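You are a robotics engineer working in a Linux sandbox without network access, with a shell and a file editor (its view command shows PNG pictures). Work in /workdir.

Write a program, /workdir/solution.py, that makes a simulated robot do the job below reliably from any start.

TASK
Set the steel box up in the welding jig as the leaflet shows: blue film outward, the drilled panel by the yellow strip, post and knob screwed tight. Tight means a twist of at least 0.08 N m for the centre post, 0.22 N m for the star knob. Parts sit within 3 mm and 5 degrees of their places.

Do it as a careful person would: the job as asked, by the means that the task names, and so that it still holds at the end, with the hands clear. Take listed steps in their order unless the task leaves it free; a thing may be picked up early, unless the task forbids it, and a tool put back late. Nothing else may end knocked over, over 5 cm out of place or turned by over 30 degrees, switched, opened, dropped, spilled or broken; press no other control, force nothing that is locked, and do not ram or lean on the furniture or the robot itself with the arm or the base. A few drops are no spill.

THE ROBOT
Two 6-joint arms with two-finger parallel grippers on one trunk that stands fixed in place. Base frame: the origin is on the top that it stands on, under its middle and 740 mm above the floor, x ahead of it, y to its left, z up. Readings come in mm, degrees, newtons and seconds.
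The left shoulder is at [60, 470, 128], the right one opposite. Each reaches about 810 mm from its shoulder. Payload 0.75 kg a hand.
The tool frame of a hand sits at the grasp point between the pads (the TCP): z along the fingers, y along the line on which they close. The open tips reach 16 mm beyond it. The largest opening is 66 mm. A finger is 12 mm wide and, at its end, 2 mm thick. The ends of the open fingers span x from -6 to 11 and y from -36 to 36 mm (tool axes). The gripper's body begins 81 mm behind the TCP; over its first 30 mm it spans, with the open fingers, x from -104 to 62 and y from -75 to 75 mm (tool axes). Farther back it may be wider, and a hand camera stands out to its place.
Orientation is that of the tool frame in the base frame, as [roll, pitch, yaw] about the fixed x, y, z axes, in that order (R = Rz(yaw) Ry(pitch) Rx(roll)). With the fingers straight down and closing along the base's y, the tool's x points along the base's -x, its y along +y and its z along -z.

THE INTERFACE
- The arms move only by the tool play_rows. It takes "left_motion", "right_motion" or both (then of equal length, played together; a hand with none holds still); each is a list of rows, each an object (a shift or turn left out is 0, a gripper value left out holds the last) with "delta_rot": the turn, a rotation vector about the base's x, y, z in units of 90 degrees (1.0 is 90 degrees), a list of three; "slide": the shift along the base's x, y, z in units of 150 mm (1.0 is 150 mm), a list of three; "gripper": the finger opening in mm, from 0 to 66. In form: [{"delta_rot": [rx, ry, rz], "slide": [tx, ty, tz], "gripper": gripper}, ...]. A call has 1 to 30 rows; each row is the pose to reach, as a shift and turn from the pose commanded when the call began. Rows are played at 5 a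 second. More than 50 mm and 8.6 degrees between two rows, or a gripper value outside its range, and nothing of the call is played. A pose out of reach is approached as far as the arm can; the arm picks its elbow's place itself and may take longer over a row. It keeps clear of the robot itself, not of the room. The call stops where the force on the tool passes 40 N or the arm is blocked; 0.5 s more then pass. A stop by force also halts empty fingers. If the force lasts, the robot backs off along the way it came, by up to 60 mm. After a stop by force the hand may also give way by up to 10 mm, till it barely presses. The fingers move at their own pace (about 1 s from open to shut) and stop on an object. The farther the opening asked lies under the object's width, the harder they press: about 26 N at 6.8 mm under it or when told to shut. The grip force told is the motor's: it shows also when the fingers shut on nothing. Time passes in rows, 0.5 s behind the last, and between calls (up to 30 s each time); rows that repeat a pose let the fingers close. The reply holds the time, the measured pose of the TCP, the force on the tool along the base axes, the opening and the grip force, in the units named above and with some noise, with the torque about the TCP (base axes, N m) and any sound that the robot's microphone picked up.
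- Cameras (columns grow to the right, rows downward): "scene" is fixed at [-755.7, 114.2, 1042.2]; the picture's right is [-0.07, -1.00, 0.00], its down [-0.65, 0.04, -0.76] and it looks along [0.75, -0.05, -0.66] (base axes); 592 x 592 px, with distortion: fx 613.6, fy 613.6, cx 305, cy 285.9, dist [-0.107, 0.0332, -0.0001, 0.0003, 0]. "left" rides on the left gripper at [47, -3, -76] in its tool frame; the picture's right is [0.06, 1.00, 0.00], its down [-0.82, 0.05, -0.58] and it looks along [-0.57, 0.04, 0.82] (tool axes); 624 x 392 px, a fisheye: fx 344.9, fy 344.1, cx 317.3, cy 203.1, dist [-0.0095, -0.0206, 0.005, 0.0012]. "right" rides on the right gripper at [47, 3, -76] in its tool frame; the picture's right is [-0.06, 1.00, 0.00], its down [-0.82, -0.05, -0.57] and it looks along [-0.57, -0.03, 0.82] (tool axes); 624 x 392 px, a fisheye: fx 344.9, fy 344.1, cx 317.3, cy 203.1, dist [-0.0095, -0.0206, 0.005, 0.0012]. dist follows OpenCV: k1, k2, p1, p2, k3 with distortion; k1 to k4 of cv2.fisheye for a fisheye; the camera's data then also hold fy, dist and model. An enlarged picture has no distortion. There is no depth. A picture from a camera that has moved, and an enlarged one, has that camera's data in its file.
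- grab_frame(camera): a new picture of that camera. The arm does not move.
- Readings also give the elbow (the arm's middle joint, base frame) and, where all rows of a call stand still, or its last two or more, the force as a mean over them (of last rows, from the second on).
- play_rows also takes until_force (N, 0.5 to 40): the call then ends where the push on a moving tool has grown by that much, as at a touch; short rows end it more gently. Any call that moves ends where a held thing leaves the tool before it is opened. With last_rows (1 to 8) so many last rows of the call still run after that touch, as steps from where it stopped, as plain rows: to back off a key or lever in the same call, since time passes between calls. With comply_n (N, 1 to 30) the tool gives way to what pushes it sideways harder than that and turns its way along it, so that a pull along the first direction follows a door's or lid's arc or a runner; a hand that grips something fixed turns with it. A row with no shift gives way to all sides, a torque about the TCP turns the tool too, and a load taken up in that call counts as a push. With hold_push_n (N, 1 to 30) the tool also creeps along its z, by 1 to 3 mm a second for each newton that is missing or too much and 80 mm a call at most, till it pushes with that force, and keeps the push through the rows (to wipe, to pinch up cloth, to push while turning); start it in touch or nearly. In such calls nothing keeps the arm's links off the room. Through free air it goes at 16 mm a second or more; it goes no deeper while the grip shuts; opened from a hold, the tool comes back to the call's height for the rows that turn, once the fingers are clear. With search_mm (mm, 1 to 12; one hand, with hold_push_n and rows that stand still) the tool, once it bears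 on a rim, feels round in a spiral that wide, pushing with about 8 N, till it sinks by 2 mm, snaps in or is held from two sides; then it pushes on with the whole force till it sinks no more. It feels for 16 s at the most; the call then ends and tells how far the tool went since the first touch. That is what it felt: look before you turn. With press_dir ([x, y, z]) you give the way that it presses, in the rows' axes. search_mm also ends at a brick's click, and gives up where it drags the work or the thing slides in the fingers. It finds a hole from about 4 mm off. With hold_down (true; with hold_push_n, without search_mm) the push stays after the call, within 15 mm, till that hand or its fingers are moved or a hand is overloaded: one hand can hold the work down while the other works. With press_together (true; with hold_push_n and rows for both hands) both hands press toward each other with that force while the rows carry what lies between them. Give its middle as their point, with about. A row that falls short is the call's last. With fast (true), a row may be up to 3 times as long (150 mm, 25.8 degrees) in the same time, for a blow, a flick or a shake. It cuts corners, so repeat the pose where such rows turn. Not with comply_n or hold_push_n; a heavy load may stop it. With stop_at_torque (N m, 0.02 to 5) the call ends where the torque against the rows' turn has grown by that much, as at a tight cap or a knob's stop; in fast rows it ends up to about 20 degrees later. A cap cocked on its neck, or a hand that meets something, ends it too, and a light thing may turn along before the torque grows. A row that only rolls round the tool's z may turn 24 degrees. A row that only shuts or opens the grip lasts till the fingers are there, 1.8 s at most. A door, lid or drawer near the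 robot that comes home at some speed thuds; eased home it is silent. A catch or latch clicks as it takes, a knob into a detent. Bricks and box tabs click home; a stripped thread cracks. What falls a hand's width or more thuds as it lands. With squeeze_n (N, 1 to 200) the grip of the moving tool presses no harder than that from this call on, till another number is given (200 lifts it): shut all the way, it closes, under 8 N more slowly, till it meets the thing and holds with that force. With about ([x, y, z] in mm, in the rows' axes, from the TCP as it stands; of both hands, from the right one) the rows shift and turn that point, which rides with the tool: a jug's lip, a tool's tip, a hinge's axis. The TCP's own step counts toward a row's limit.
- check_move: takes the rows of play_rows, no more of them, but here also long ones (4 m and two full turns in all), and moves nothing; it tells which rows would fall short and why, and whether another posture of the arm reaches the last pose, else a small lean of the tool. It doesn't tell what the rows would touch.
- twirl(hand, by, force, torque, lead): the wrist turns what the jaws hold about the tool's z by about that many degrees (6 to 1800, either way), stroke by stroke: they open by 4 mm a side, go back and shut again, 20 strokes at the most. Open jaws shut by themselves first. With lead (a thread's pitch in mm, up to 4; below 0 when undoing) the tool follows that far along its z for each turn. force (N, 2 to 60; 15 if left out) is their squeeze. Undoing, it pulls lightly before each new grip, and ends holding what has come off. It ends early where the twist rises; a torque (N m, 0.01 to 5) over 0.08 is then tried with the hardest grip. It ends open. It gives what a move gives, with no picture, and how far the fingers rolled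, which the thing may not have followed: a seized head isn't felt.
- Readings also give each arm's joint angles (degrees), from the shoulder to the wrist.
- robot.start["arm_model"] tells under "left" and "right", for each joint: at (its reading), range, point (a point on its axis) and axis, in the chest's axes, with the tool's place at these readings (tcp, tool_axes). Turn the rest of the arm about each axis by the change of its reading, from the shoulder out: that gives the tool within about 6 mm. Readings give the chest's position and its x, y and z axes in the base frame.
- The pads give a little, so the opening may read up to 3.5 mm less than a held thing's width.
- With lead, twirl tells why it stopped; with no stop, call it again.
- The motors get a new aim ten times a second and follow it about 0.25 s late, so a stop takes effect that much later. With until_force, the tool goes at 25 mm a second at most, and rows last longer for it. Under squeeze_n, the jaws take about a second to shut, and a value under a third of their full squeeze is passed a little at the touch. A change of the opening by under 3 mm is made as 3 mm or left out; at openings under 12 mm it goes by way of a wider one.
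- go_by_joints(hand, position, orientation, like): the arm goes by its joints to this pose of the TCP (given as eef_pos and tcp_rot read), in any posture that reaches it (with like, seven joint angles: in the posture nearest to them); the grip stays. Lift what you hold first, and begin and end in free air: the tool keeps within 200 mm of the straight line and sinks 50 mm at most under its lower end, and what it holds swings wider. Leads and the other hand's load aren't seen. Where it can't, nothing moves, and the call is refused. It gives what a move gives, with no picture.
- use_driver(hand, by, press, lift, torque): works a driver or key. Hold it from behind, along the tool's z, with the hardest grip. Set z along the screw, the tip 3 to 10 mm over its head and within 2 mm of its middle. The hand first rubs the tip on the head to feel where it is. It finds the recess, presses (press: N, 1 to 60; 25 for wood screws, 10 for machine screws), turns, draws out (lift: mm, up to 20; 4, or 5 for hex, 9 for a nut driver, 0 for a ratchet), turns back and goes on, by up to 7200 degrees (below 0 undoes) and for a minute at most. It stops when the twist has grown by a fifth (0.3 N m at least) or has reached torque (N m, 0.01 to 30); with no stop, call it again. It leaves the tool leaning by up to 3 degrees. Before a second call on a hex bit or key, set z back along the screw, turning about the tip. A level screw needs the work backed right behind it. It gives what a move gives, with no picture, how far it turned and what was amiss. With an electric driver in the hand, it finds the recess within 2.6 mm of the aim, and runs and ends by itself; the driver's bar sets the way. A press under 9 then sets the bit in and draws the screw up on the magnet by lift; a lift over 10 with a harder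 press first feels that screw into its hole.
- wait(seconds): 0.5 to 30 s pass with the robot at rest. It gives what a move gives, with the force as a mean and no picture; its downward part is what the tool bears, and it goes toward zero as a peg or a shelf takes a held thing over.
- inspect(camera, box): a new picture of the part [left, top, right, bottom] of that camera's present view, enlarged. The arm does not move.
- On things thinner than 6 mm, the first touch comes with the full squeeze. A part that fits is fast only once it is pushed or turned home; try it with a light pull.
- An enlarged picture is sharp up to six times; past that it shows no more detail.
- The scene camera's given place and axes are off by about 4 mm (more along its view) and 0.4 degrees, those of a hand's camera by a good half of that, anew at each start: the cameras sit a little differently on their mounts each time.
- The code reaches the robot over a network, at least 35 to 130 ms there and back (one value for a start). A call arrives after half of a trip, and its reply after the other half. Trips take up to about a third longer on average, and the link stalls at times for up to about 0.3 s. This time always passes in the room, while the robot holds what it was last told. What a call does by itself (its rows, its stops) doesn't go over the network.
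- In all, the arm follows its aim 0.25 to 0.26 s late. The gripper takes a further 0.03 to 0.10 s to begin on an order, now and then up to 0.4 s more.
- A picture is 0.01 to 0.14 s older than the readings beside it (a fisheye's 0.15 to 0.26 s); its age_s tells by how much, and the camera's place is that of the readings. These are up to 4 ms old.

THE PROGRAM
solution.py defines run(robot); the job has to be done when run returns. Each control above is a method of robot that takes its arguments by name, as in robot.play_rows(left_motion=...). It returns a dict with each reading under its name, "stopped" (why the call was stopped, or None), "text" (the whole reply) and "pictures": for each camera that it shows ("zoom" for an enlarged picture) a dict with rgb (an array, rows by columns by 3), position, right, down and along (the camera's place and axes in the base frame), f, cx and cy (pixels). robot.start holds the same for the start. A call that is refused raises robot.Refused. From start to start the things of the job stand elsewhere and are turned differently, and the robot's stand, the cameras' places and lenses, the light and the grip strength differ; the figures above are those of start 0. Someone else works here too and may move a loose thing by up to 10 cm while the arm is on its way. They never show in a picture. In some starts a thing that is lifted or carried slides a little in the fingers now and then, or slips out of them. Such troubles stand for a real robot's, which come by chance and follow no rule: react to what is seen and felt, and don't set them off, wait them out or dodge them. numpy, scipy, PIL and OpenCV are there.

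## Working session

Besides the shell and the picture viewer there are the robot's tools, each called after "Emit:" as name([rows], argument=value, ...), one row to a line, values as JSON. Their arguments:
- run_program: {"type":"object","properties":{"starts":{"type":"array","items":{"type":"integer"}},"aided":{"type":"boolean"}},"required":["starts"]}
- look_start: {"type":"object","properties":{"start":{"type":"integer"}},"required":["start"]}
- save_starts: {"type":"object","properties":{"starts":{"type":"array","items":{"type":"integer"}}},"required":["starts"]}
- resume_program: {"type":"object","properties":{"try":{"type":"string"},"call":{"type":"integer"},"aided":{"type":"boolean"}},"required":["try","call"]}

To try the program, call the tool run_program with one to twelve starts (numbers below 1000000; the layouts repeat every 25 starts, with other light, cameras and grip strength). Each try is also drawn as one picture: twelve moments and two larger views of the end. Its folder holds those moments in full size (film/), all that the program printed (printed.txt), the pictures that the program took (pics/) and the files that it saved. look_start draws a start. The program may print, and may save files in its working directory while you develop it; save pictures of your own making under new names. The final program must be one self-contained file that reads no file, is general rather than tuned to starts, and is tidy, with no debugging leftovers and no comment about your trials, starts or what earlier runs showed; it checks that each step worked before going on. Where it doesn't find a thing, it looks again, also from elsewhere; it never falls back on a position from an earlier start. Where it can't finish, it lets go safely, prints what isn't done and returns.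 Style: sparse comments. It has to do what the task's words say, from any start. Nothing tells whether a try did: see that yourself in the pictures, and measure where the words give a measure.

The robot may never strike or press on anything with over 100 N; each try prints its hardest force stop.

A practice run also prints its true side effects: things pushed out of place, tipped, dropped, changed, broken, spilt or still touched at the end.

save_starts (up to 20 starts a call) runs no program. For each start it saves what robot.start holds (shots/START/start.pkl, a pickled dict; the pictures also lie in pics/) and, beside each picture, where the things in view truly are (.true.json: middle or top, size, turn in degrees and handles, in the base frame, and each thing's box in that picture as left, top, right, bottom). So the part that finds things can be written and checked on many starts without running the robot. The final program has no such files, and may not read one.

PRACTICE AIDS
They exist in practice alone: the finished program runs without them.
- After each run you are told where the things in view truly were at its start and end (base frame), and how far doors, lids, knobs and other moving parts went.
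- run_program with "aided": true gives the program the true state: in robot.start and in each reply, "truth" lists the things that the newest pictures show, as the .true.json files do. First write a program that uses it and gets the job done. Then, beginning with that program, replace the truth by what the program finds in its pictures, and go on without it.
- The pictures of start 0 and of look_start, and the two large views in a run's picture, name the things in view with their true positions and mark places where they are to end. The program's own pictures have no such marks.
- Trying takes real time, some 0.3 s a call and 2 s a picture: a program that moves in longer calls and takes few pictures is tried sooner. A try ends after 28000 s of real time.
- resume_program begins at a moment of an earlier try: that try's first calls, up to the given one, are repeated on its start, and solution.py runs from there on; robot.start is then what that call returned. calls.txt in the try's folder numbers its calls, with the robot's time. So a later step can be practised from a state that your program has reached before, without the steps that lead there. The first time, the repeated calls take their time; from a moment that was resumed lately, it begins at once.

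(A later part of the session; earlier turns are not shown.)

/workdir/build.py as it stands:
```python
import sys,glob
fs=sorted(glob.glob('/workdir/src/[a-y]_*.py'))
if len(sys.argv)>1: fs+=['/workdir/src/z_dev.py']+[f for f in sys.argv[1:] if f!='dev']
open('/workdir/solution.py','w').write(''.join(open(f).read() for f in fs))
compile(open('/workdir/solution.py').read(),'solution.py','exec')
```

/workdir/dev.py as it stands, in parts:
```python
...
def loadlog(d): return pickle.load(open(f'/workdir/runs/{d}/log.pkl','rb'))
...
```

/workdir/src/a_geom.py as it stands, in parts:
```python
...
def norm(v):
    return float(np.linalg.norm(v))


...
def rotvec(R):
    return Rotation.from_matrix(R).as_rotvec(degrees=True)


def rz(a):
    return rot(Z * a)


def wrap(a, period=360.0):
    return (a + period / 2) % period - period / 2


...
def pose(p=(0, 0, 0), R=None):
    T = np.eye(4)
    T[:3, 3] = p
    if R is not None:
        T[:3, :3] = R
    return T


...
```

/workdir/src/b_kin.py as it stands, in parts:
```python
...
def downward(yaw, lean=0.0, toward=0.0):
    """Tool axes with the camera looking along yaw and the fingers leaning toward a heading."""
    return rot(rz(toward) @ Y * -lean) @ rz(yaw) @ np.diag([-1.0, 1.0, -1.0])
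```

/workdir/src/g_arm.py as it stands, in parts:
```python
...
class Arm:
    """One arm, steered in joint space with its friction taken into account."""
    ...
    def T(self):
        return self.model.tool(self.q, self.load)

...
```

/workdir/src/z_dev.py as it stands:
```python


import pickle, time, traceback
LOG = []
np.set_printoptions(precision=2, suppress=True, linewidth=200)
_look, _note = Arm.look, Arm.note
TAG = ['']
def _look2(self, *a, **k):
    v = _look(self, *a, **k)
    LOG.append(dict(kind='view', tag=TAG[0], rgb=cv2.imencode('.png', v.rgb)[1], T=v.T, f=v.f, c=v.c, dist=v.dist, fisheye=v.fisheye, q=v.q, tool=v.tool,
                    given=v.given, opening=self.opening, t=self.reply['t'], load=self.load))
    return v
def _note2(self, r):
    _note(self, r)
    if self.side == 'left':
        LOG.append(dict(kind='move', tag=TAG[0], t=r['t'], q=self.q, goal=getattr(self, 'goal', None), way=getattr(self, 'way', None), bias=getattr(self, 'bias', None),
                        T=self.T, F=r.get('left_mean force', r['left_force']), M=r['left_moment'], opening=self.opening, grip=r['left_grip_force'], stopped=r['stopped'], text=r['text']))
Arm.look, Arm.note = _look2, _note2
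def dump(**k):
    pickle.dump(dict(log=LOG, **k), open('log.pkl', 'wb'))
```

```bash
cd /workdir; python3 - <<'E'
from dev import *
for d in ('007_start0','007_start1','007_start4'):
    L=loadlog(d); print(d)
    for e in L['log']:
        if e['kind']=='move' and e['goal'] is not None:
            err=e['q']-e['goal']
            if e['stopped'] or 'measured' in e['text'] or np.abs(err).max()>1.2 or norm(e['F'])>9: print(' ',e['t'],e['tag'],e['T'][:3,3].round(),'err',err,'F',e['F'],e['text'].split('\n')[-1][:200] if 'measured' in e['text'] or e['stopped'] else '')
E
```

```text
007_start0
  17.6 calib [198. 117. 310.] err [ 1.43 -1.22  2.1  -1.07 -1.71 -2.89] F [-1.1, 6.1, -4.8] 
  21.8 calib [299. 420. 316.] err [-0.36  4.04 -4.35  2.03  3.06 -1.31] F [2.8, -1.4, 3.1] 
  25.3 calib [286. 359. 314.] err [ 0.47 -0.94  0.48  0.09 -1.39 -0.91] F [2.0, -0.5, 3.0] 
  28.7 calib [363. 230. 302.] err [-0.22 -0.98  1.94 -0.36 -1.68 -0.75] F [-4.2, 2.6, -1.9] 
  31.9 calib [444. 392. 314.] err [-0.67  2.92 -4.88  0.66  2.58 -1.43] F [-7.2, -1.3, -5.6] 
  35.7 calib [173. 381. 314.] err [ 7.48 -0.45  0.04 -4.36  0.51  5.54] F [1.3, -0.9, 3.3] 
  38.7 survey [401. 567. 303.] err [-0.34  2.26 -2.26  1.32  0.54 -3.91] F [-5.1, -1.2, -3.4] 
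  40.6 survey [423. 570. 316.] err [ 0.27  1.84 -2.24 -0.86  0.88 -0.73] F [4.4, 0.3, 3.7] 
  42.7 survey [412. 384. 320.] err [ 0.94  0.71 -1.42 -0.34  0.96  0.2 ] F [3.3, -1.0, 3.7] 
  44.5 survey [433. 399. 306.] err [ 0.02  1.46 -2.09  1.2   0.93 -0.49] F [-5.0, 1.9, -4.9] 
  50.5 survey [142. 133. 308.] err [ 18.31   6.    -6.07  -0.22 -11.38  -1.21] F [1.8, -4.1, 3.2] 
  53.0 survey [153. 228. 304.] err [20.83  5.54 -7.07  6.32 -8.81  3.05] F [1.1, -3.7, 2.8] 
  56.0 survey [188.  64.  99.] err [ 11.51   5.71  -9.06   0.95  -4.68 -11.94] F [0.6, -1.0, 1.4] 
  56.9 close slotted block 92 115 [185.  64.  97.] err [11.48  5.73 -8.74  0.04 -5.   -8.55] F [0.8, -4.0, 0.3] 
  57.9 close slotted block 92 115 [185.  64.  97.] err [11.49  5.71 -8.67  0.04 -5.05 -8.54] F [1.1, -4.55, 0.23] 
  58.8 close slotted block 92 115 [185.  64.  97.] err [11.5   5.75 -8.73  0.03 -4.92 -8.52] F [0.94, -4.3, 0.19] 
  59.8 close slotted block 92 115 [185.  65.  97.] err [11.51  5.73 -8.68  0.02 -4.95 -8.51] F [0.98, -4.33, 0.35] 
  60.7 close slotted block 92 115 [185.  65.  97.] err [11.53  5.72 -8.65  0.02 -4.97 -8.49] F [1.09, -4.3, 0.05] 
  62.7 close slotted block 92 115 [257. -99. 132.] err [  8.98   9.19 -16.82   0.69  -1.93 -15.82] F [-3.0, 6.7, -2.1] 
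  63.7 close top cover 153 -81 [257. -99. 126.] err [  8.96   9.59 -16.36   0.74  -2.27 -15.65] F [3.1, -9.0, 1.1] 
  64.6 close top cover 153 -81 [257. -99. 126.] err [  8.96   9.62 -16.44   0.74  -2.22 -15.65] F [2.84, -8.77, 0.55] 
  65.6 close top cover 153 -81 [257. -99. 126.] err [  8.97   9.57 -16.38   0.74  -2.23 -15.65] F [3.01, -8.66, 0.77] 
  66.5 close top cover 153 -81 [257. -99. 126.] err [  8.97   9.6  -16.46   0.74  -2.18 -15.65] F [2.58, -8.12, 0.44] 
  67.5 close top cover 153 -81 [257. -99. 126.] err [  8.96   9.78 -16.85   0.74  -1.97 -15.65] F [2.4, -7.68, 0.51] 
  68.6 close top cover 153 -81 [ 262. -100.  138.] err [ 10.36   9.06 -17.68   0.65  -2.11  83.73] F [-2.0, 3.9, -0.5] 
  69.6 close top cover 153 -81 [265. -99. 138.] err [ 10.32   9.07 -17.68   1.72  -2.15  80.88] F [0.3, 0.8, 0.4] 
  70.5 close top cover 153 -81 [265. -99. 138.] err [ 10.32   9.08 -17.68   1.72  -2.16  80.88] F [-0.05, 0.58, 0.26] 
  71.5 close top cover 153 -81 [265. -99. 138.] err [ 10.32   9.08 -17.68   1.72  -2.16  80.88] F [-0.36, 0.96, 0.68] 
  72.4 close top cover 153 -81 [265. -99. 137.] err [ 10.32   9.09 -17.68   1.72  -2.17  80.87] F [-0.16, 0.89, 1.01] 
  73.4 close top cover 153 -81 [265. -99. 137.] err [ 10.32   9.09 -17.68   1.72  -2.17  80.87] F [0.18, 0.97, 0.66] 
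  74.5 close top cover 153 -81 [ 276. -101.  138.] err [ 10.54  41.54 -78.58   0.17  49.9  -10.86] F [-0.9, 1.6, 1.7] 
  75.7 close top cover 153 -81 [ 280. -111.  146.] err [ 10.54  38.58 -73.55   0.22  43.88  -8.34] F [-0.7, 1.1, 0.1] 
  76.6 close top cover 153 -81 [ 280. -111.  144.] err [ 10.53  38.89 -73.78   0.2   44.    -8.35] F [-1.06, 2.82, -0.72] 
  77.6 close top cover 153 -81 [ 280. -111.  143.] err [ 10.53  39.2  -74.35   0.19  44.36  -8.35] F [-1.18, 3.0, -0.31] 
  78.5 close top cover 153 -81 [ 280. -111.  143.] err [ 10.54  39.13 -74.18   0.15  44.25  -8.24] F [-0.8, 2.3, -0.26] 
  79.5 close top cover 153 -81 [ 280. -110.  143.] err [ 10.57  38.7  -73.29   0.15  43.8   -8.22] F [-0.7, 2.12, -0.35] 
  80.4 close top cover 153 -81 [ 280. -112.  127.] err [ -0.61  36.85 -70.67   0.33  19.43  -8.52] F [-3.0, 5.4, -4.8] 
  81.4 close slotted block 214 63 [ 281. -111.  129.] err [ -0.49  37.39 -72.12   0.33  20.33  -8.51] F [-1.6, 1.6, -2.5] 
  82.3 close slotted block 214 63 [ 283. -110.  127.] err [ -0.26  38.25 -73.46   0.43  21.22  -8.67] F [-0.2, 0.6, -3.2] 
  83.3 close slotted block 214 63 [ 285. -108.  127.] err [ -0.03  38.23 -73.46   0.42  21.45  -8.74] F [0.3, -0.5, -2.0] 
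  84.2 close slotted block 214 63 [ 285. -108.  127.] err [ -0.02  38.19 -73.46   0.42  21.48  -8.73] F [0.0, 0.8, -2.0] 
  85.2 close slotted block 214 63 [ 286. -108.  128.] err [ -0.01  38.15 -73.46   0.43  21.42  -8.72] F [0.2, -0.3, -1.1] 
  86.1 close slotted block 214 63 [ 286. -109.  128.] err [-13.82  45.39 -89.33   0.3   54.92  -8.4 ] F [-0.8, -0.5, -1.4] 
  87.1 close slotted block 344 56 [ 299. -101.  141.] err [-12.46  42.15 -85.33   0.28  53.35  -8.71] F [2.5, -7.3, 4.2] 
  88.2 close slotted block 344 56 [ 299. -101.  141.] err [-12.46  42.15 -85.33   0.28  53.35  -8.71] F [2.56, -6.09, 3.94] 
  89.2 close slotted block 344 56 [ 299. -101.  141.] err [-12.45  42.2  -85.42   0.28  53.39  -8.7 ] F [2.51, -5.98, 4.24] 
  90.1 close slotted block 344 56 [ 299. -101.  141.] err [-12.42  41.87 -84.78   0.19  52.96  -8.67] F [2.66, -5.75, 3.12] 
  91.1 close slotted block 344 56 [ 299. -101.  141.] err [-12.42  41.92 -84.87   0.21  53.01  -8.77] F [2.32, -5.17, 3.67] 
  92.3 close slotted block 344 56 [ 300. -103.  129.] err [-26.18  47.89 -92.8    0.3   55.94  -8.84] F [-2.1, 4.2, -4.2] 
  93.2 close slotted block 422 146 [ 301. -102.  132.] err [-26.17  47.78 -93.22   0.68  56.31  -9.02] F [0.3, -0.3, -2.3] 
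  94.2 close slotted block 422 146 [ 301. -102.  132.] err [-26.18  47.76 -93.22   0.68  56.34  -9.02] F [0.62, -0.16, -1.9] 
  95.1 close slotted block 422 146 [ 301. -102.  133.] err [-26.2   47.73 -93.22   0.7   56.27  -9.04] F [0.28, -0.3, -2.06] 
  96.1 close slotted block 422 146 [ 301. -102.  133.] err [-26.2   47.7  -93.22   0.7   56.29  -9.04] F [0.5, -0.28, -2.01] 
  97.0 close slotted block 422 146 [ 301. -103.  134.] err [-26.22  47.64 -93.22   0.71  56.25  -9.06] F [0.42, -0.49, -1.87] 
  98.0 close slotted block 422 146 [ 301. -103.  134.] err [-37.96  37.14 -78.95   0.91  52.54  -9.21] F [0.1, -0.2, -1.6] 
  99.0 close star knob 528 199 [ 302. -102.  137.] err [-37.98  36.85 -78.95   1.44  52.59  -9.2 ] F [0.8, -0.2, -1.9] 
  100.0 close star knob 528 199 [ 302. -102.  138.] err [-37.95  36.81 -78.95   1.35  52.51  -9.18] F [0.6, -0.64, -2.46] 
  100.9 close star knob 528 199 [ 302. -102.  138.] err [-37.97  36.79 -78.95   1.36  52.54  -9.2 ] F [0.27, -0.47, -2.33] 
  101.9 close star knob 528 199 [ 302. -102.  138.] err [-37.97  36.76 -78.95   1.36  52.57  -9.2 ] F [0.16, -0.33, -2.13] 
  102.8 close star knob 528 199 [ 302. -102.  139.] err [-38.    36.7  -78.95   1.38  52.53  -9.22] F [0.45, -0.46, -1.87] 
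  103.8 close star knob 528 199 [ 302. -102.  139.] err [ -38.16   43.88 -102.2    -3.78   88.68   -4.04] F [0.9, -0.6, -2.7] 
  104.7 close star knob 528 199 [ 302. -101.  139.] err [ -38.26   43.85 -102.2    -3.24   88.98   -3.92] F [1.0, -0.3, -2.1] 
  105.6 close star knob 528 199 [ 302. -101.  140.] err [ -38.35   43.79 -102.2    -3.13   88.94   -3.92] F [0.28, -0.4, -1.89] 
  106.6 close star knob 528 199 [ 301. -101.  140.] err [ -38.37   43.76 -102.2    -3.11   88.88   -3.93] F [0.31, -0.58, -1.57] 
  107.5 close star knob 528 199 [ 301. -101.  140.] err [ -38.38   43.75 -102.2    -3.11   88.89   -3.94] F [0.36, -0.59, -2.14] 
  108.5 close star knob 528 199 [ 301. -101.  141.] err [ -38.39   43.72 -102.2    -3.09   88.82   -3.95] F [0.37, -0.47, -1.89] 
  109.5 close star knob 528 199 [ 301. -101.  141.] err [-37.22  36.45 -79.05   1.43  52.82 -67.69] F [0.4, 0.1, -1.8] 
  110.5 close star knob 528 199 [ 302. -104.  147.] err [-37.22  36.02 -79.05   1.3   52.12 -67.78] F [-0.3, 0.4, -2.7] 
  111.5 close star knob 528 199 [ 299. -107.  166.] err [-37.25  32.83 -75.99   0.37  49.5  -68.69] F [2.5, -4.0, 3.2] 
  112.5 close star knob 528 199 [ 300. -108.  150.] err [-37.27  35.79 -79.05   0.39  51.01 -68.75] F [-1.2, 2.2, -3.3] 
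  113.4 close star knob 528 199 [ 299. -108.  150.] err [-37.27  35.78 -79.05   0.39  51.02 -68.75] F [-0.64, 1.89, -3.39] 
  114.4 close star knob 528 199 [ 299. -108.  150.] err [-37.28  35.76 -79.05   0.39  51.04 -68.76] F [-0.54, 2.29, -3.37] 
  115.4 close star knob 528 199 [ 299. -108.  150.] err [-54.78  24.62 -42.89   1.34   1.04 -10.77] F [0.1, -0.1, -1.6] 
  116.2 close star knob 528 199 [ 299. -108.  150.] err [-54.75  24.61 -42.89   1.24   1.05 -10.75] F [0.24, -0.24, -1.77] 
  117.1 close peg board 563 349 [ 299. -109.  158.] err [-55.01  23.88 -42.89   1.84   0.94 -10.95] F [-0.8, 1.7, -3.8] 
  118.1 close peg board 563 349 [ 299. -109.  158.] err [-55.    23.88 -42.89   1.84   0.95 -10.95] F [-0.63, 2.22, -3.42] 
  119.0 close peg board 563 349 [ 299. -109.  158.] err [-55.01  23.86 -42.89   1.84   0.96 -10.96] F [-0.9, 2.76, -3.5] 
  120.0 close peg board 563 349 [ 298. -109.  158.] err [-55.02  23.85 -42.89   1.85   0.97 -10.96] F [-0.47, 2.32, -3.17] 
  120.9 close peg board 563 349 [ 298. -109.  158.] err [-55.03  23.84 -42.89   1.85   0.98 -10.97] F [-0.51, 2.22, -2.92] 
  121.9 close peg board 563 349 [ 298. -109.  158.] err [-63.21  18.05 -28.53   1.93  -7.59 -11.05] F [0.0, 1.3, -3.0] 
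  123.0 close peg board 563 349 [294. -97. 170.] err [-63.09  14.82 -24.78   1.73  -6.44 -11.86] F [3.4, -6.2, 4.0] 
  124.0 close centre post 584 421 [289. -95. 169.] err [-63.07  14.32 -23.85   0.61  -5.87 -12.77] F [2.1, -4.2, 1.7] 
  124.9 close centre post 584 421 [289. -95. 169.] err [-63.08  14.45 -24.16   0.61  -5.7  -12.78] F [1.92, -4.37, 1.66] 
  125.9 close centre post 584 421 [289. -95. 169.] err [-63.08  14.53 -24.35   0.61  -5.59 -12.78] F [1.64, -4.0, 1.4] 
  126.8 close centre post 584 421 [289. -95. 170.] err [-63.11  14.22 -23.76   0.64  -5.96 -12.8 ] F [1.61, -3.62, 1.48] 
  127.8 close centre post 584 421 [289. -95. 170.] err [-63.12  14.39 -24.15   0.64  -5.75 -12.8 ] F [1.52, -3.37, 0.94] 
  129.0 close centre post 584 421 [ 273. -113.  162.] err [-64.43  18.21 -29.64   0.24  -5.75  87.48] F [-0.2, 1.4, -2.7] 
  132.3 close centre post 584 421 [299. -25. 179.] err [-60.85  12.87 -24.31   6.43  11.22  59.32] F [0.8, -3.0, 2.3] stopped in row 11 (left hand): the arm was blocked; the commanded pose is now the measured one
  133.4 close centre post 584 421 [298. -22. 195.] err [-61.6   40.25 -75.82   6.66  59.49 -40.9 ] F [2.7, -4.4, 4.5] 
  134.1 close centre post 584 421 [298. -22. 195.] err [-61.6   39.69 -74.75   6.62  58.84 -40.96] F [0.7, -1.0, 1.6] 
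  135.1 close centre post 584 421 [298. -22. 195.] err [-61.6   39.65 -74.64   6.62  58.77 -40.97] F [0.5, -0.63, 1.21] 
  136.0 close centre post 584 421 [298. -22. 195.] err [-61.6   39.71 -74.74   6.62  58.81 -40.97] F [0.36, -0.55, 0.98] 
  137.0 close centre post 584 421 [298. -22. 195.] err [-61.6   39.71 -74.74   6.62  58.81 -40.97] F [0.3, -0.49, 0.92] 
  137.9 close centre post 584 421 [298. -22. 195.] err [-61.6   39.66 -74.63   6.62  58.75 -40.98] F [0.24, -0.86, 0.96] 
  139.0 close centre post 584 421 [300. -25. 185.] err [ -61.9    53.91 -105.58    7.19   96.43  -41.03] F [-0.8, 3.4, -3.4] 
  139.7 close centre post 584 421 [300. -25. 185.] err [ -61.91   53.84 -105.42    7.18   96.34  -41.05] F [-1.2, 3.07, -4.07] 
  140.7 close centre post 584 421 [298. -23. 188.] err [ -62.1    53.65 -105.58    7.56   97.09  -41.05] F [0.3, -0.9, -2.5] 
  141.6 close centre post 584 421 [298. -23. 188.] err [ -62.12   53.61 -105.58    7.63   97.06  -41.05] F [0.67, -0.62, -1.55] 
  142.6 close centre post 584 421 [298. -22. 189.] err [ -62.13   53.58 -105.58    7.72   97.15  -41.02] F [0.44, -0.58, -1.82] 
  143.5 close centre post 584 421 [298. -23. 189.] err [ -62.13   53.52 -105.58    7.7    97.06  -41.03] F [0.14, -0.5, -1.65] 
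  144.5 close centre post 584 421 [298. -22. 190.] err [ -62.14   53.49 -105.58    7.7    97.1   -41.03] F [0.22, -0.77, -1.43] 
  145.5 close centre post 584 421 [298. -22. 190.] err [-63.61  57.01 -97.32   7.27  40.04 -40.99] F [0.9, -0.2, -1.4] 
  146.4 close short side panel 373 449 [298. -23. 191.] err [-63.76  56.87 -97.32   7.85  39.86 -41.05] F [1.0, -0.2, -2.1] 
  147.4 close short side panel 373 449 [298. -23. 192.] err [-63.78  56.85 -97.32   7.85  39.89 -41.06] F [0.22, -0.46, -2.12] 
  148.3 close short side panel 373 449 [298. -22. 192.] err [-63.76  56.77 -97.32   7.77  39.91 -41.06] F [0.8, -0.57, -2.23] 
  149.3 close short side panel 373 449 [298. -23. 193.] err [-63.78  56.73 -97.32   7.84  39.86 -41.06] F [0.52, -0.46, -1.89] 
  150.3 close short side panel 373 449 [298. -23. 193.] err [-63.82  56.71 -97.32   7.84  39.89 -41.09] F [0.59, -0.55, -2.28] 
  151.3 close short side panel 373 449 [298. -23. 193.] err [-63.13  57.49 -98.26   7.76  39.95  59.7 ] F [0.4, 0.1, -2.1] 
  152.0 close short side panel 373 449 [298. -23. 193.] err [-63.16  57.47 -98.26   7.83  39.9   59.7 ] F [0.53, -0.29, -2.46] 
  153.0 close short side panel 373 449 [297. -22. 195.] err [-63.47  57.39 -98.26   8.62  40.07  57.06] F [0.4, -1.6, -2.6] 
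  153.9 close short side panel 373 449 [297. -22. 195.] err [-63.47  57.36 -98.26   8.63  40.1   57.07] F [0.47, -0.75, -1.81] 
  154.9 close short side panel 373 449 [297. -22. 195.] err [-63.44  57.33 -98.26   8.54  40.06  57.08] F [0.49, -0.59, -2.12] 
  155.8 close short side panel 373 449 [297. -22. 195.] err [-63.47  57.29 -98.26   8.62  40.03  57.07] F [1.01, -0.77, -2.02] 
  156.8 close short side panel 373 449 [297. -22. 196.] err [-63.47  57.25 -98.26   8.62  40.07  57.08] F [0.69, -0.64, -2.2] 
  157.8 close short side panel 373 449 [297. -22. 196.] err [ -64.71   79.48 -123.35    9.13   68.12  -44.24] F [0.4, -0.4, -1.7] 
  158.7 close short side panel 373 449 [295. -19. 199.] err [ -65.05   79.2  -123.35   10.01   69.05  -42.41] F [-0.5, 0.7, -0.6] 
  159.8 close short side panel 373 449 [295. -19. 200.] err [ -65.05   79.15 -123.35    9.93   69.01  -42.24] F [0.17, -0.07, -1.05] 
  160.7 close short side panel 373 449 [295. -19. 200.] err [ -65.05   79.12 -123.35    9.92   69.02  -42.14] F [0.0, 0.05, -0.85] 
  161.7 close short side panel 373 449 [295. -19. 200.] err [ -65.08   79.1  -123.35    9.99   68.97  -42.16] F [0.3, 0.11, -0.63] 
  162.6 close short side panel 373 449 [295. -19. 200.] err [ -65.06   79.07 -123.35    9.91   68.93  -42.16] F [0.01, 0.23, -0.99] 
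  163.6 close short side panel 373 449 [295. -19. 201.] err [-69.95  46.79 -86.06   9.45  38.74 -41.52] F [0.8, 0.5, 0.1] 
  164.6 close panel rack 434 481 [294. -17. 214.] err [-70.18  43.94 -83.2   10.17  37.12 -41.62] F [1.6, -4.7, 3.7] 
  165.5 close panel rack 434 481 [294. -17. 216.] err [-70.2   43.28 -82.22  10.11  36.4  -41.83] F [-0.03, 0.39, 1.26] 
  166.5 close panel rack 434 481 [294. -17. 215.] err [-70.24  43.35 -82.27  10.2   36.46 -41.84] F [-0.23, 0.5, 1.33] 
< truncated lines 126-142 >
...anel rack 434 481 [258. -28. 193.] err [-76.45  44.23 -77.8   12.83  36.38 -45.85] F [-0.7, 2.9, -4.5] 
  184.4 close drilled side panel 454 492 [258. -28. 193.] err [-76.47  44.25 -77.8   12.91  36.44 -45.84] F [-0.52, 2.72, -3.81] 
  185.4 close drilled side panel 454 492 [258. -28. 193.] err [-76.48  44.24 -77.8   12.91  36.45 -45.84] F [-0.55, 2.59, -3.99] 
  186.4 close drilled side panel 454 492 [258. -28. 193.] err [-76.46  44.19 -77.75  12.83  36.38 -45.86] F [-0.46, 2.39, -3.68] 
  187.3 close drilled side panel 454 492 [258. -28. 193.] err [-76.46  44.19 -77.8   12.83  36.42 -45.85] F [-0.57, 2.36, -3.43] 
  188.3 close drilled side panel 454 492 [257. -28. 193.] err [-76.47  44.18 -77.8   12.83  36.43 -45.86] F [-0.65, 2.46, -3.5] 
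  189.3 close drilled side panel 454 492 [258. -28. 192.] err [-75.07  43.95 -77.24  12.81  36.12  55.44] F [0.2, 0.8, -2.4] 
  191.2 close drilled side panel 454 492 [249.  -9. 206.] err [-75.06  40.03 -72.36  12.19  38.9   46.  ] F [1.9, -5.9, 4.2] 
  192.2 close drilled side panel 454 492 [249.  -9. 206.] err [-75.06  40.13 -72.56  12.2   38.99  46.02] F [2.4, -4.6, 4.3] 
  193.2 close drilled side panel 454 492 [249.  -9. 206.] err [-75.05  40.16 -72.62  12.2   39.02  46.03] F [1.63, -5.18, 4.04] 
  194.1 close drilled side panel 454 492 [249.  -9. 206.] err [-75.04  40.24 -72.79  12.21  39.11  46.07] F [1.48, -4.42, 3.51] 
  195.1 close drilled side panel 454 492 [249.  -9. 206.] err [-75.04  40.24 -72.79  12.21  39.11  46.07] F [1.59, -4.32, 3.52] 
  196.0 close drilled side panel 454 492 [249.  -9. 206.] err [-75.04  39.78 -71.91  12.19  38.56  45.96] F [1.32, -4.48, 3.39] 
  197.2 close drilled side panel 454 492 [219. -47. 163.] err [ -81.25   68.4  -105.59   12.52   67.48  -51.94] F [1.3, -5.9, 4.5] 
  197.9 close drilled side panel 454 492 [220. -47. 163.] err [ -81.17   68.31 -105.43   12.53   67.24  -51.89] F [1.1, -5.82, 4.01] 
  198.8 close drilled side panel 454 492 [220. -47. 163.] err [ -81.15   68.14 -105.11   12.49   66.88  -51.22] F [1.0, -6.0, 4.1] 
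  199.8 close drilled side panel 454 492 [220. -47. 163.] err [ -81.15   68.14 -105.11   12.49   66.88  -51.22] F [1.01, -5.74, 4.14] 
  200.8 close drilled side panel 454 492 [221. -48. 163.] err [ -81.12   68.76 -106.36   12.54   67.49  -51.05] F [0.89, -5.32, 3.57] 
  201.7 close drilled side panel 454 492 [221. -48. 163.] err [ -81.11   68.78 -106.41   12.54   67.52  -51.04] F [0.94, -5.11, 3.63] 
  202.7 close drilled side panel 454 492 [221. -48. 163.] err [ -81.11   68.91 -106.65   12.55   67.63  -51.02] F [1.03, -4.55, 3.29] 
  203.7 close drilled side panel 454 492 [221. -48. 163.] err [-83.03  37.2  -62.43  12.27  29.89 -50.64] F [1.1, -4.2, 2.9] 
  204.4 close drilled side panel 454 492 [221. -48. 163.] err [-83.03  37.17 -62.34  12.27  29.83 -50.66] F [1.3, -3.6, 3.2] 
  205.2 close long side panel 495 513 [221. -48. 163.] err [-83.02  37.19 -62.39  12.27  29.85 -50.64] F [1.5, -3.4, 2.6] 
  206.1 close long side panel 495 513 [221. -48. 163.] err [-83.02  37.31 -62.62  12.28  29.96 -50.62] F [0.63, -3.99, 2.8] 
  207.1 close long side panel 495 513 [221. -48. 163.] err [-83.01  37.34 -62.67  12.28  29.99 -50.6 ] F [0.79, -3.93, 2.61] 
  208.0 close long side panel 495 513 [221. -48. 163.] err [-82.99  37.   -62.01  12.18  29.59 -50.68] F [0.49, -3.79, 2.43] 
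  209.0 close long side panel 495 513 [221. -48. 163.] err [-82.98  37.03 -62.06  12.19  29.61 -50.66] F [0.73, -3.26, 2.65] 
007_start1
  50.8 survey [145. 127. 307.] err [ 18.49   6.72  -6.3   -0.06 -12.58  -0.1 ] F [1.3, -4.7, 2.5] 
  53.3 survey [145. 217. 301.] err [ 19.02   5.91  -6.69   5.35 -10.79   3.67] F [0.3, -4.1, 2.4] 
  56.4 survey [178.  27.  88.] err [ 13.04   8.56  -7.74 -11.55  -9.09   1.  ] F [0.6, -0.3, 2.1] 
  57.4 close slotted block 86 54 [181.  26.  89.] err [ 13.05   8.56  -7.62 -10.3  -10.     2.98] F [-0.7, -0.7, 1.7] 
  58.4 close slotted block 86 54 [181.  27.  89.] err [ 13.06   8.58  -7.67 -10.29  -9.87   2.96] F [0.58, -1.67, 0.91] 
  59.4 close slotted block 86 54 [181.  27.  89.] err [ 13.07   8.57  -7.64 -10.31  -9.9    2.98] F [0.51, -1.32, 1.07] 
  60.3 close slotted block 86 54 [181.  27.  89.] err [ 13.07   8.58  -7.6  -10.34  -9.94   3.02] F [0.27, -1.61, 1.13] 
  61.3 close slotted block 86 54 [181.  27.  89.] err [13.02  8.57 -7.58 -9.99 -9.97  2.65] F [0.12, -1.68, 0.42] 
  63.2 close slotted block 86 54 [328. -33. 120.] err [  5.98  12.6  -15.62   2.07  -6.02 -13.79] F [-1.6, 6.0, -1.0] 
  64.2 close top cover 254 -26 [322. -36. 119.] err [  5.96  12.63 -15.46  -0.74  -6.31 -10.5 ] F [2.0, -4.5, 0.8] 
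  65.2 close top cover 254 -26 [322. -36. 119.] err [  5.99  12.64 -15.47  -0.94  -6.28  -9.33] F [1.5, -4.1, -0.1] 
  66.1 close top cover 254 -26 [325. -35. 119.] err [  5.98  12.62 -15.37   0.3   -6.55  -9.56] F [1.1, -3.0, 0.4] 
  67.1 close top cover 254 -26 [322. -35. 118.] err [  6.    12.62 -15.35  -0.81  -6.28  -8.86] F [0.1, -1.4, -0.3] 
  68.0 close top cover 254 -26 [324. -34. 118.] err [  6.04  12.6  -15.25  -0.01  -6.4   -8.73] F [1.0, -1.1, 0.3] 
  70.6 close top cover 254 -26 [326. -25.  95.] err [  8.13  17.95 -21.58 -59.48  -1.02  48.19] F [3.5, -3.0, -2.4] 
  71.5 close top cover 254 -26 [327. -23.  94.] err [  8.17  17.93 -21.17 -64.18  -1.8   49.92] F [2.9, -4.1, -2.0] 
  72.5 close top cover 254 -26 [327. -23.  95.] err [  8.2   17.92 -21.15 -65.52  -1.69  51.28] F [3.19, -3.67, -2.29] 
  73.5 close top cover 254 -26 [327. -23.  95.] err [  8.2   17.9  -21.12 -65.73  -1.7   51.49] F [2.95, -3.64, -2.45] 
  74.4 close top cover 254 -26 [327. -23.  95.] err [  8.18  17.87 -21.07 -65.97  -1.72  51.72] F [2.72, -3.39, -2.32] 
  75.4 close top cover 254 -26 [327. -23.  95.] err [  8.17  17.85 -21.06 -65.7   -1.73  51.44] F [2.71, -3.24, -2.2] 
  79.4 close top cover 254 -26 [348. -55. 116.] err [ 10.32  20.15 -27.76 -14.81   3.59  -0.81] F [0.6, 0.3, -1.3] 
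  80.3 close top cover 254 -26 [351. -62. 121.] err [ 10.31  20.18 -27.89 -15.96   1.34   0.95] F [1.7, -1.8, -0.1] 
  81.3 close top cover 254 -26 [351. -63. 122.] err [ 10.29  20.08 -27.56 -16.22   0.48   0.61] F [4.5, -5.8, 0.4] 
  82.3 close top cover 254 -26 [351. -63. 122.] err [ 10.27  20.05 -27.53 -16.2    0.47   0.58] F [4.53, -6.06, -0.39] 
  83.2 close top cover 254 -26 [351. -63. 122.] err [ 10.27  20.01 -27.5  -16.2    0.48   0.57] F [4.14, -5.66, -0.19] 
  84.2 close top cover 254 -26 [351. -63. 122.] err [ 10.25  19.99 -27.48 -16.18   0.48   0.55] F [3.98, -5.9, -0.11] 
  85.6 close top cover 254 -26 [ 431. -141.  136.] err [ 13.45  57.05 -93.25 -18.64  -3.69  41.  ] F [-4.8, 4.8, 1.3] 
  86.6 close slotted block 187 156 [ 429. -128.  116.] err [ 13.75  57.19 -91.86 -17.53  -0.3   40.21] F [-1.6, 1.4, -2.0] 
  87.6 close slotted block 187 156 [ 429. -128.  116.] err [ 13.76  56.53 -90.57 -17.62  -1.03  40.4 ] F [-1.74, 2.17, -1.81] 
  88.5 close slotted block 187 156 [ 429. -128.  117.] err [ 13.77  56.65 -90.89 -17.59  -0.84  40.34] F [-1.58, 2.12, -1.52] 
  89.5 close slotted block 187 156 [ 429. -128.  117.] err [ 13.77  56.78 -91.17 -17.55  -0.73  40.36] F [-1.34, 1.95, -1.82] 
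  90.5 close slotted block 187 156 [ 429. -128.  117.] err [ 13.8   56.66 -90.98 -17.65  -0.87  40.42] F [-1.18, 1.57, -1.34] 
007_start4
  24.9 calib [198. 118. 311.] err [ 1.31 -1.1   1.83 -0.89 -1.58 -2.15] F [-2.2, 5.2, -4.9] 
  29.3 calib [294. 420. 317.] err [-0.44  2.97 -3.51  1.58  2.7  -0.78] F [3.6, -1.3, 2.8] 
  36.5 calib [362. 233. 304.] err [-0.57 -1.16  1.78  0.05 -1.57 -0.66] F [-3.7, 3.6, -2.7] 
  39.9 calib [443. 398. 314.] err [-0.44  2.74 -4.33  0.24  2.53 -0.99] F [-7.0, -0.2, -4.8] 
  43.8 calib [172. 384. 315.] err [ 6.56 -0.61  0.01 -3.54  0.07  5.01] F [1.4, 0.7, 2.9] 
  47.0 survey [400. 567. 302.] err [-0.38  2.06 -1.88  1.22  0.3  -3.44] F [-4.5, -1.2, -3.6] 
  49.4 survey [422. 570. 317.] err [-0.01  1.27 -1.64 -0.37  0.37 -0.39] F [4.3, 0.1, 2.7] 
  54.0 survey [432. 397. 307.] err [-0.31  1.06 -1.83  1.12  0.65 -0.82] F [-4.0, 1.1, -4.0] 
  61.0 survey [139. 132. 309.] err [ 17.53   6.36  -6.44  -0.21 -11.26  -0.86] F [1.8, -4.4, 2.8] 
  63.9 survey [149. 227. 308.] err [19.82  5.62 -7.93  6.06 -8.3   3.82] F [1.2, -2.2, 1.3] 
  66.9 survey [183. 212.  97.] err [15.87  8.86 -8.37 -0.14 -9.23 -5.55] F [1.5, -4.4, -0.7] 
  68.0 close slotted block 91 268 [183. 213.  97.] err [16.49  8.8  -8.31 -0.84 -9.19 -1.28] F [0.9, -4.2, 0.2] 
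  69.1 close slotted block 91 268 [185. 214.  97.] err [16.58  8.6  -8.11 -0.21 -9.38 -1.05] F [0.8, -3.0, -1.1] 
  70.1 close slotted block 91 268 [186. 214.  97.] err [16.77  8.64 -8.18 -0.26 -9.24 -0.73] F [0.5, -2.3, -0.3] 
  71.2 close slotted block 91 268 [188. 216.  97.] err [16.79  8.59 -8.16  0.41 -9.21 -0.81] F [0.6, -2.3, -1.3] 
  72.2 close slotted block 91 268 [186. 215.  97.] err [16.78  8.55 -8.11 -0.1  -9.13 -1.02] F [1.7, -3.3, -0.6] 
  74.9 close slotted block 91 268 [226.  54.  98.] err [  9.4    7.25 -11.17   1.35  -4.7   -9.43] F [-1.4, 5.2, -0.9] 
  76.0 close slotted block 132 108 [223.  53.  98.] err [  9.37   7.23 -11.18   0.6   -4.68  -9.41] F [1.9, -3.2, 0.3] 
  77.0 close slotted block 132 108 [223.  53.  98.] err [  9.34   7.22 -11.15   0.6   -4.7   -9.44] F [1.61, -2.52, 0.36] 
  78.1 close slotted block 132 108 [223.  53.  98.] err [  9.33   7.2  -11.11   0.6   -4.71  -9.44] F [1.52, -2.63, 0.31] 
  79.4 close slotted block 132 108 [223.  53.  98.] err [  9.33   7.18 -11.07   0.61  -4.74  -9.45] F [1.34, -2.57, 0.18] 
  80.4 close slotted block 132 108 [223.  53.  98.] err [  9.31   7.18 -11.06   0.61  -4.74  -9.46] F [1.17, -2.16, 0.58] 
  82.8 close slotted block 132 108 [ 307. -118.  123.] err [  5.95  12.75 -19.45  -2.07  -1.2  -13.12] F [-3.2, 6.7, -0.4] 
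  83.9 close top cover 239 -116 [ 311. -117.  123.] err [  5.96  12.79 -19.48  -0.75  -1.4  -12.31] F [2.1, -6.7, 0.8] 
  85.0 close top cover 239 -116 [ 313. -116.  123.] err [  5.93  12.81 -19.53   0.03  -1.36 -12.11] F [0.9, -3.3, -0.2] 
  86.0 close top cover 239 -116 [ 313. -116.  123.] err [  5.94  12.79 -19.49   0.02  -1.37 -12.11] F [1.4, -2.5, 0.2] 
  87.1 close top cover 239 -116 [ 313. -116.  123.] err [  5.94  12.77 -19.44   0.02  -1.41 -12.1 ] F [0.4, -2.7, -0.3] 
  88.1 close top cover 239 -116 [ 313. -116.  123.] err [  5.96  12.77 -19.44  -0.06  -1.4  -11.95] F [1.6, -2.1, 0.7] 
  91.0 close top cover 239 -116 [303. -85.  90.] err [  7.61  12.89 -15.24 -31.28  -3.75  18.58] F [2.5, -4.5, -2.4] 
  92.1 close top cover 239 -116 [306. -83.  90.] err [  7.6   12.71 -14.97 -26.31  -4.21  10.9 ] F [2.9, -4.0, -2.3] 
  93.1 close top cover 239 -116 [305. -83.  90.] err [  7.58  12.7  -14.98 -25.88  -4.17  10.53] F [2.71, -3.97, -2.41] 
  94.2 close top cover 239 -116 [305. -83.  90.] err [  7.57  12.66 -14.94 -25.82  -4.19  10.45] F [2.49, -3.69, -2.62] 
  95.3 close top cover 239 -116 [305. -83.  90.] err [  7.55  12.64 -14.93 -25.73  -4.18  10.35] F [2.7, -3.63, -2.56] 
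  96.3 close top cover 239 -116 [305. -84.  90.] err [  7.52  12.68 -15.03 -25.38  -4.15   9.98] F [2.59, -3.52, -2.56] 
  100.6 close top cover 239 -116 [ 322. -119.  132.] err [  9.85  15.88 -26.78 -13.29   6.45  -5.74] F [-3.9, 8.0, -2.2] 
  102.0 close top cover 239 -116 [ 323. -126.  132.] err [  9.85  16.47 -27.08 -14.58   4.36  -1.46] F [0.3, 0.2, 0.3] 
  103.0 close top cover 239 -116 [ 323. -127.  132.] err [  9.82  16.47 -27.05 -14.35   4.14  -1.49] F [0.99, -1.4, 1.0] 
  104.1 close top cover 239 -116 [ 323. -127.  132.] err [  9.83  16.54 -27.15 -14.41   4.26  -1.45] F [0.87, -1.12, 0.93] 
  105.1 close top cover 239 -116 [ 323. -127.  132.] err [  9.82  16.53 -27.09 -14.42   4.22  -1.45] F [0.92, -1.11, 0.65] 
  106.2 close top cover 239 -116 [ 323. -127.  132.] err [  9.81  16.51 -27.05 -14.42   4.18  -1.45] F [0.71, -0.55, 0.87] 
  107.7 close top cover 239 -116 [ 365. -155.  136.] err [  3.12  28.44 -52.82 -17.61 -10.    49.24] F [-2.3, 4.2, 0.0] 
  108.8 close slotted block 287 27 [ 363. -145.  128.] err [  2.79  25.   -45.65 -15.4  -11.38  45.71] F [5.7, -9.8, 0.6] 
  110.0 close slotted block 287 27 [ 363. -145.  128.] err [  2.77  24.45 -44.6  -15.39 -11.89  45.75] F [6.1, -9.59, 0.29] 
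  111.1 close slotted block 287 27 [ 363. -145.  128.] err [  2.76  24.5  -44.75 -15.37 -11.8   45.71] F [5.94, -9.44, 0.57] 
  112.1 close slotted block 287 27 [ 362. -145.  128.] err [  2.74  24.56 -44.9  -15.41 -11.69  45.77] F [5.26, -8.94, 0.55] 
  113.2 close slotted block 287 27 [ 362. -145.  128.] err [  2.74  24.55 -44.91 -15.4  -11.67  45.75] F [5.07, -8.54, 0.51] 
  114.6 close slotted block 287 27 [ 361. -153.  145.] err [-13.6   44.6  -85.14 -16.35  31.28  46.31] F [-2.1, 3.7, -0.2] 
  115.7 close slotted block 415 94 [ 385. -144.  134.] err [-11.83  39.31 -72.01 -16.5   21.58  49.27] F [6.7, -10.7, 1.1] 
  116.8 close slotted block 415 94 [ 385. -144.  134.] err [-11.82  39.26 -71.91 -16.51  21.54  49.29] F [6.61, -10.54, 1.09] 
  117.9 close slotted block 415 94 [ 385. -144.  134.] err [-11.83  39.19 -71.79 -16.45  21.46  49.19] F [6.04, -10.07, 0.73] 
  119.0 close slotted block 415 94 [ 385. -144.  134.] err [-11.81  39.19 -71.82 -16.45  21.5   49.2 ] F [5.5, -9.51, 1.15] 
  120.1 close slotted block 415 94 [ 385. -144.  134.] err [-11.79  39.17 -71.76 -16.56  21.41  49.25] F [5.78, -9.63, 1.09] 
  121.5 close slotted block 415 94 [ 388. -149.  150.] err [-21.84  42.14 -83.56 -15.74  29.12  48.26] F [-3.2, 5.3, 0.5] 
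  122.6 close slotted block 415 94 [ 384. -144.  122.] err [-21.96  36.7  -68.12 -16.89  20.52  50.83] F [6.4, -11.5, 2.2] 
  123.7 close purge ring 477 160 [ 384. -144.  128.] err [-21.98  35.54 -66.68 -16.99  19.57  51.05] F [6.1, -10.3, 0.8] 
  124.8 close purge ring 477 160 [ 384. -144.  128.] err [-21.99  35.35 -66.36 -16.93  19.37  51.04] F [5.49, -8.4, 0.26] 
  125.8 close purge ring 477 160 [ 384. -144.  128.] err [-22.    35.33 -66.37 -16.92  19.38  51.03] F [4.77, -7.35, 0.34] 
  126.9 close purge ring 477 160 [ 384. -144.  129.] err [-21.98  35.33 -66.44 -16.92  19.46  51.01] F [4.91, -7.04, 0.25] 
  128.0 close purge ring 477 160 [ 384. -144.  129.] err [-21.99  35.31 -66.44 -16.91  19.47  50.99] F [4.67, -7.25, 0.3] 
  129.4 close purge ring 477 160 [ 380. -157.  147.] err [ -22.69   49.79 -107.03   -2.95   64.27   37.41] F [-3.1, 4.5, -0.1] 
  131.1 close purge ring 477 160 [ 360. -132.   46.] err [-23.74  37.96 -65.81  -6.76  37.44  45.78] F [6.0, -9.6, -0.8] 
  132.1 close purge ring 477 160 [ 360. -132.   53.] err [-23.76  37.27 -65.56  -6.49  37.21  45.87] F [4.6, -7.0, -1.2] 
  133.2 close purge ring 477 160 [ 360. -132.   53.] err [-23.77  37.22 -65.5   -6.49  37.21  45.86] F [4.52, -7.47, -1.33] 
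  134.2 close purge ring 477 160 [ 360. -132.   53.] err [-23.78  37.2  -65.49  -6.48  37.21  45.85] F [4.32, -6.69, -1.26] 
  135.3 close purge ring 477 160 [ 360. -132.   53.] err [-23.78  37.19 -65.5   -6.46  37.23  45.83] F [4.1, -6.66, -1.28] 
  136.3 close purge ring 477 160 [ 360. -132.   54.] err [-23.78  37.14 -65.45  -6.46  37.23  45.83] F [3.99, -6.2, -1.05] 
```

View /workdir/runs/007_start4/film.png

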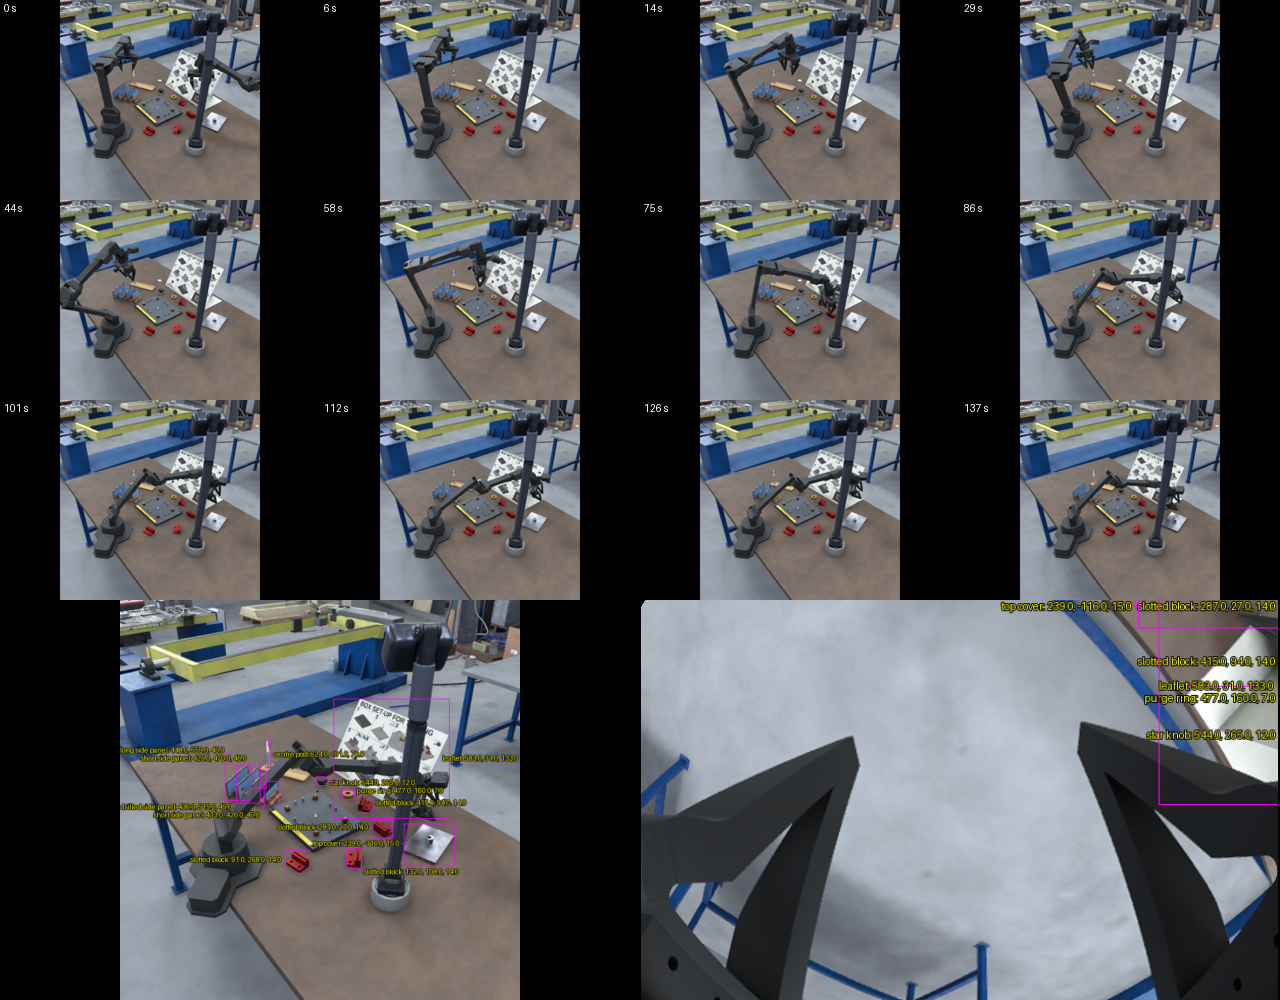

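```bash
cd /workdir; python3 - <<'E'
from dev import *
L=loadlog('007_start0')
for e in L['log']:
    if e['kind']=='move' and e['goal'] is not None and e['t']<54:
        x=[l for l in e['text'].split('\n') if not l.startswith(('left_','right_','chest','t:','left joints allow','truth'))]
        print(e['t'],e['goal'].round(),(e['q']-e['goal']).round(1),' | '.join(x)[:330])
E
```

```text
1.4 [-31.   0.  76.  -0. 105. -31.] [-0.  -0.   0.4  0.1 -0.3  0. ] 
4.0 [-40.  -2.  78.  -0. 104.   1.] [-0.2  0.1 -0.4  0.1  0.4 -0.4] 
5.6 [-40.  -2.  78.  -0. 104.   1.] [-0.2  0.1 -0.4  0.1  0.2 -0.3] 
7.3 [-40.  -2.  78.  -0. 104.   1.] [-0.2  0.  -0.3  0.2  0.2 -0.3] 
10.9 [-50.   6.  69.  -0. 103. -89.] [ 0.1  0.2  0.1 -0.2 -0.1  0.4] 
14.4 [ -46.   -7.   83.    1.   88. -163.] [ 0.1 -0.5  0.  -0.1 -0.2  0.1] 
17.6 [ -78.   26.   44.   18.  120. -117.] [ 1.4 -1.2  2.1 -1.1 -1.7 -2.9] left hand out of reach, approached as far as the arm can: row 11 (row 11: the arm would meet the robot's body; short by 3.0 mm and 1.0 degrees)
21.8 [  3. -10.  85. -21. 106.  40.] [-0.4  4.  -4.4  2.   3.1 -1.3] 
25.3 [-23. -17.  90.  -5.  91.  99.] [ 0.5 -0.9  0.5  0.1 -1.4 -0.9] 
28.7 [-39.  19.  53.  -0. 107. 165.] [-0.2 -1.   1.9 -0.4 -1.7 -0.7] 
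31.9 [ -3.  28.  42. -19. 120. 122.] [-0.7  2.9 -4.9  0.7  2.6 -1.4] 
35.7 [-38. -39. 102.  -1.  96.   5.] [ 7.5 -0.5  0.  -4.4  0.5  5.5] 
38.7 [ 16.  10.  64.  -1. 104.   4.] [-0.3  2.3 -2.3  1.3  0.5 -3.9] 
40.6 [16. -2. 79. -1. 76.  4.] [ 0.3  1.8 -2.2 -0.9  0.9 -0.7] 
42.7 [-14.  -5.  83.  -1.  73.   4.] [ 0.9  0.7 -1.4 -0.3  1.   0.2] 
44.5 [-11.  17.  57.  -0. 106.   4.] [ 0.   1.5 -2.1  1.2  0.9 -0.5] 
47.7 [-69.  -3.  79.  -0. 103.   3.] [ 0.4 -1.   0.6 -0.   0.  -0.1] 
49.4 [-72.   5.  71.  -0.  88.   3.] [ 0.1 -0.   0.2 -0.5  0.5 -0.5] 
50.5 [-95.  -3.  79.  -0. 103.   3.] [ 18.3   6.   -6.1  -0.2 -11.4  -1.2] left hand out of reach, approached as far as the arm can: row 2 (row 2: the arm would meet the robot's body; short by 14.0 mm and 3.0 degrees)
53.0 [-95.  -8.  86.  -0. 116.   3.] [20.8  5.5 -7.1  6.3 -8.8  3. ] 
```

```bash
cd /workdir
cat > exp2.py <<'E'

def run(robot):
    arm = Arm(robot, 'left'); OUT = []
    def check(Ts):
        rows = [{"slide": ((T[:3, 3] - arm.aim[:3, 3]) / 150).tolist(), "delta_rot": (rotvec(T[:3, :3] @ arm.aim[:3, :3].T) / 90).tolist()} for T in Ts]
        try: r = robot.check_move(left_motion=rows)
        except robot.Refused as e: return {'text': 'REFUSED ' + str(e)}
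        return r
    n = 0
    for z in (20, 120, 300):
        for az in (0, 22, 45, 67, 90, 110):
            for yaw in (0, 90):
                d = rz(az) @ X
                R = downward(wrap(az + yaw + 70, 180) - 70)
                Ts = [pose((300, 250, z), R)] + [pose(d * r + Z * z, R) for r in range(260, 50, -10)]
                r = check(Ts); OUT.append((Ts, r['text']))
                if n < 2: print({k: v for k, v in r.items() if k != 'text'}.keys(), r['text'][:900])
                n += 1
    pickle.dump(OUT, open('probe.pkl', 'wb'))
E
python3 build.py exp2.py
```

```text
(no output)
```

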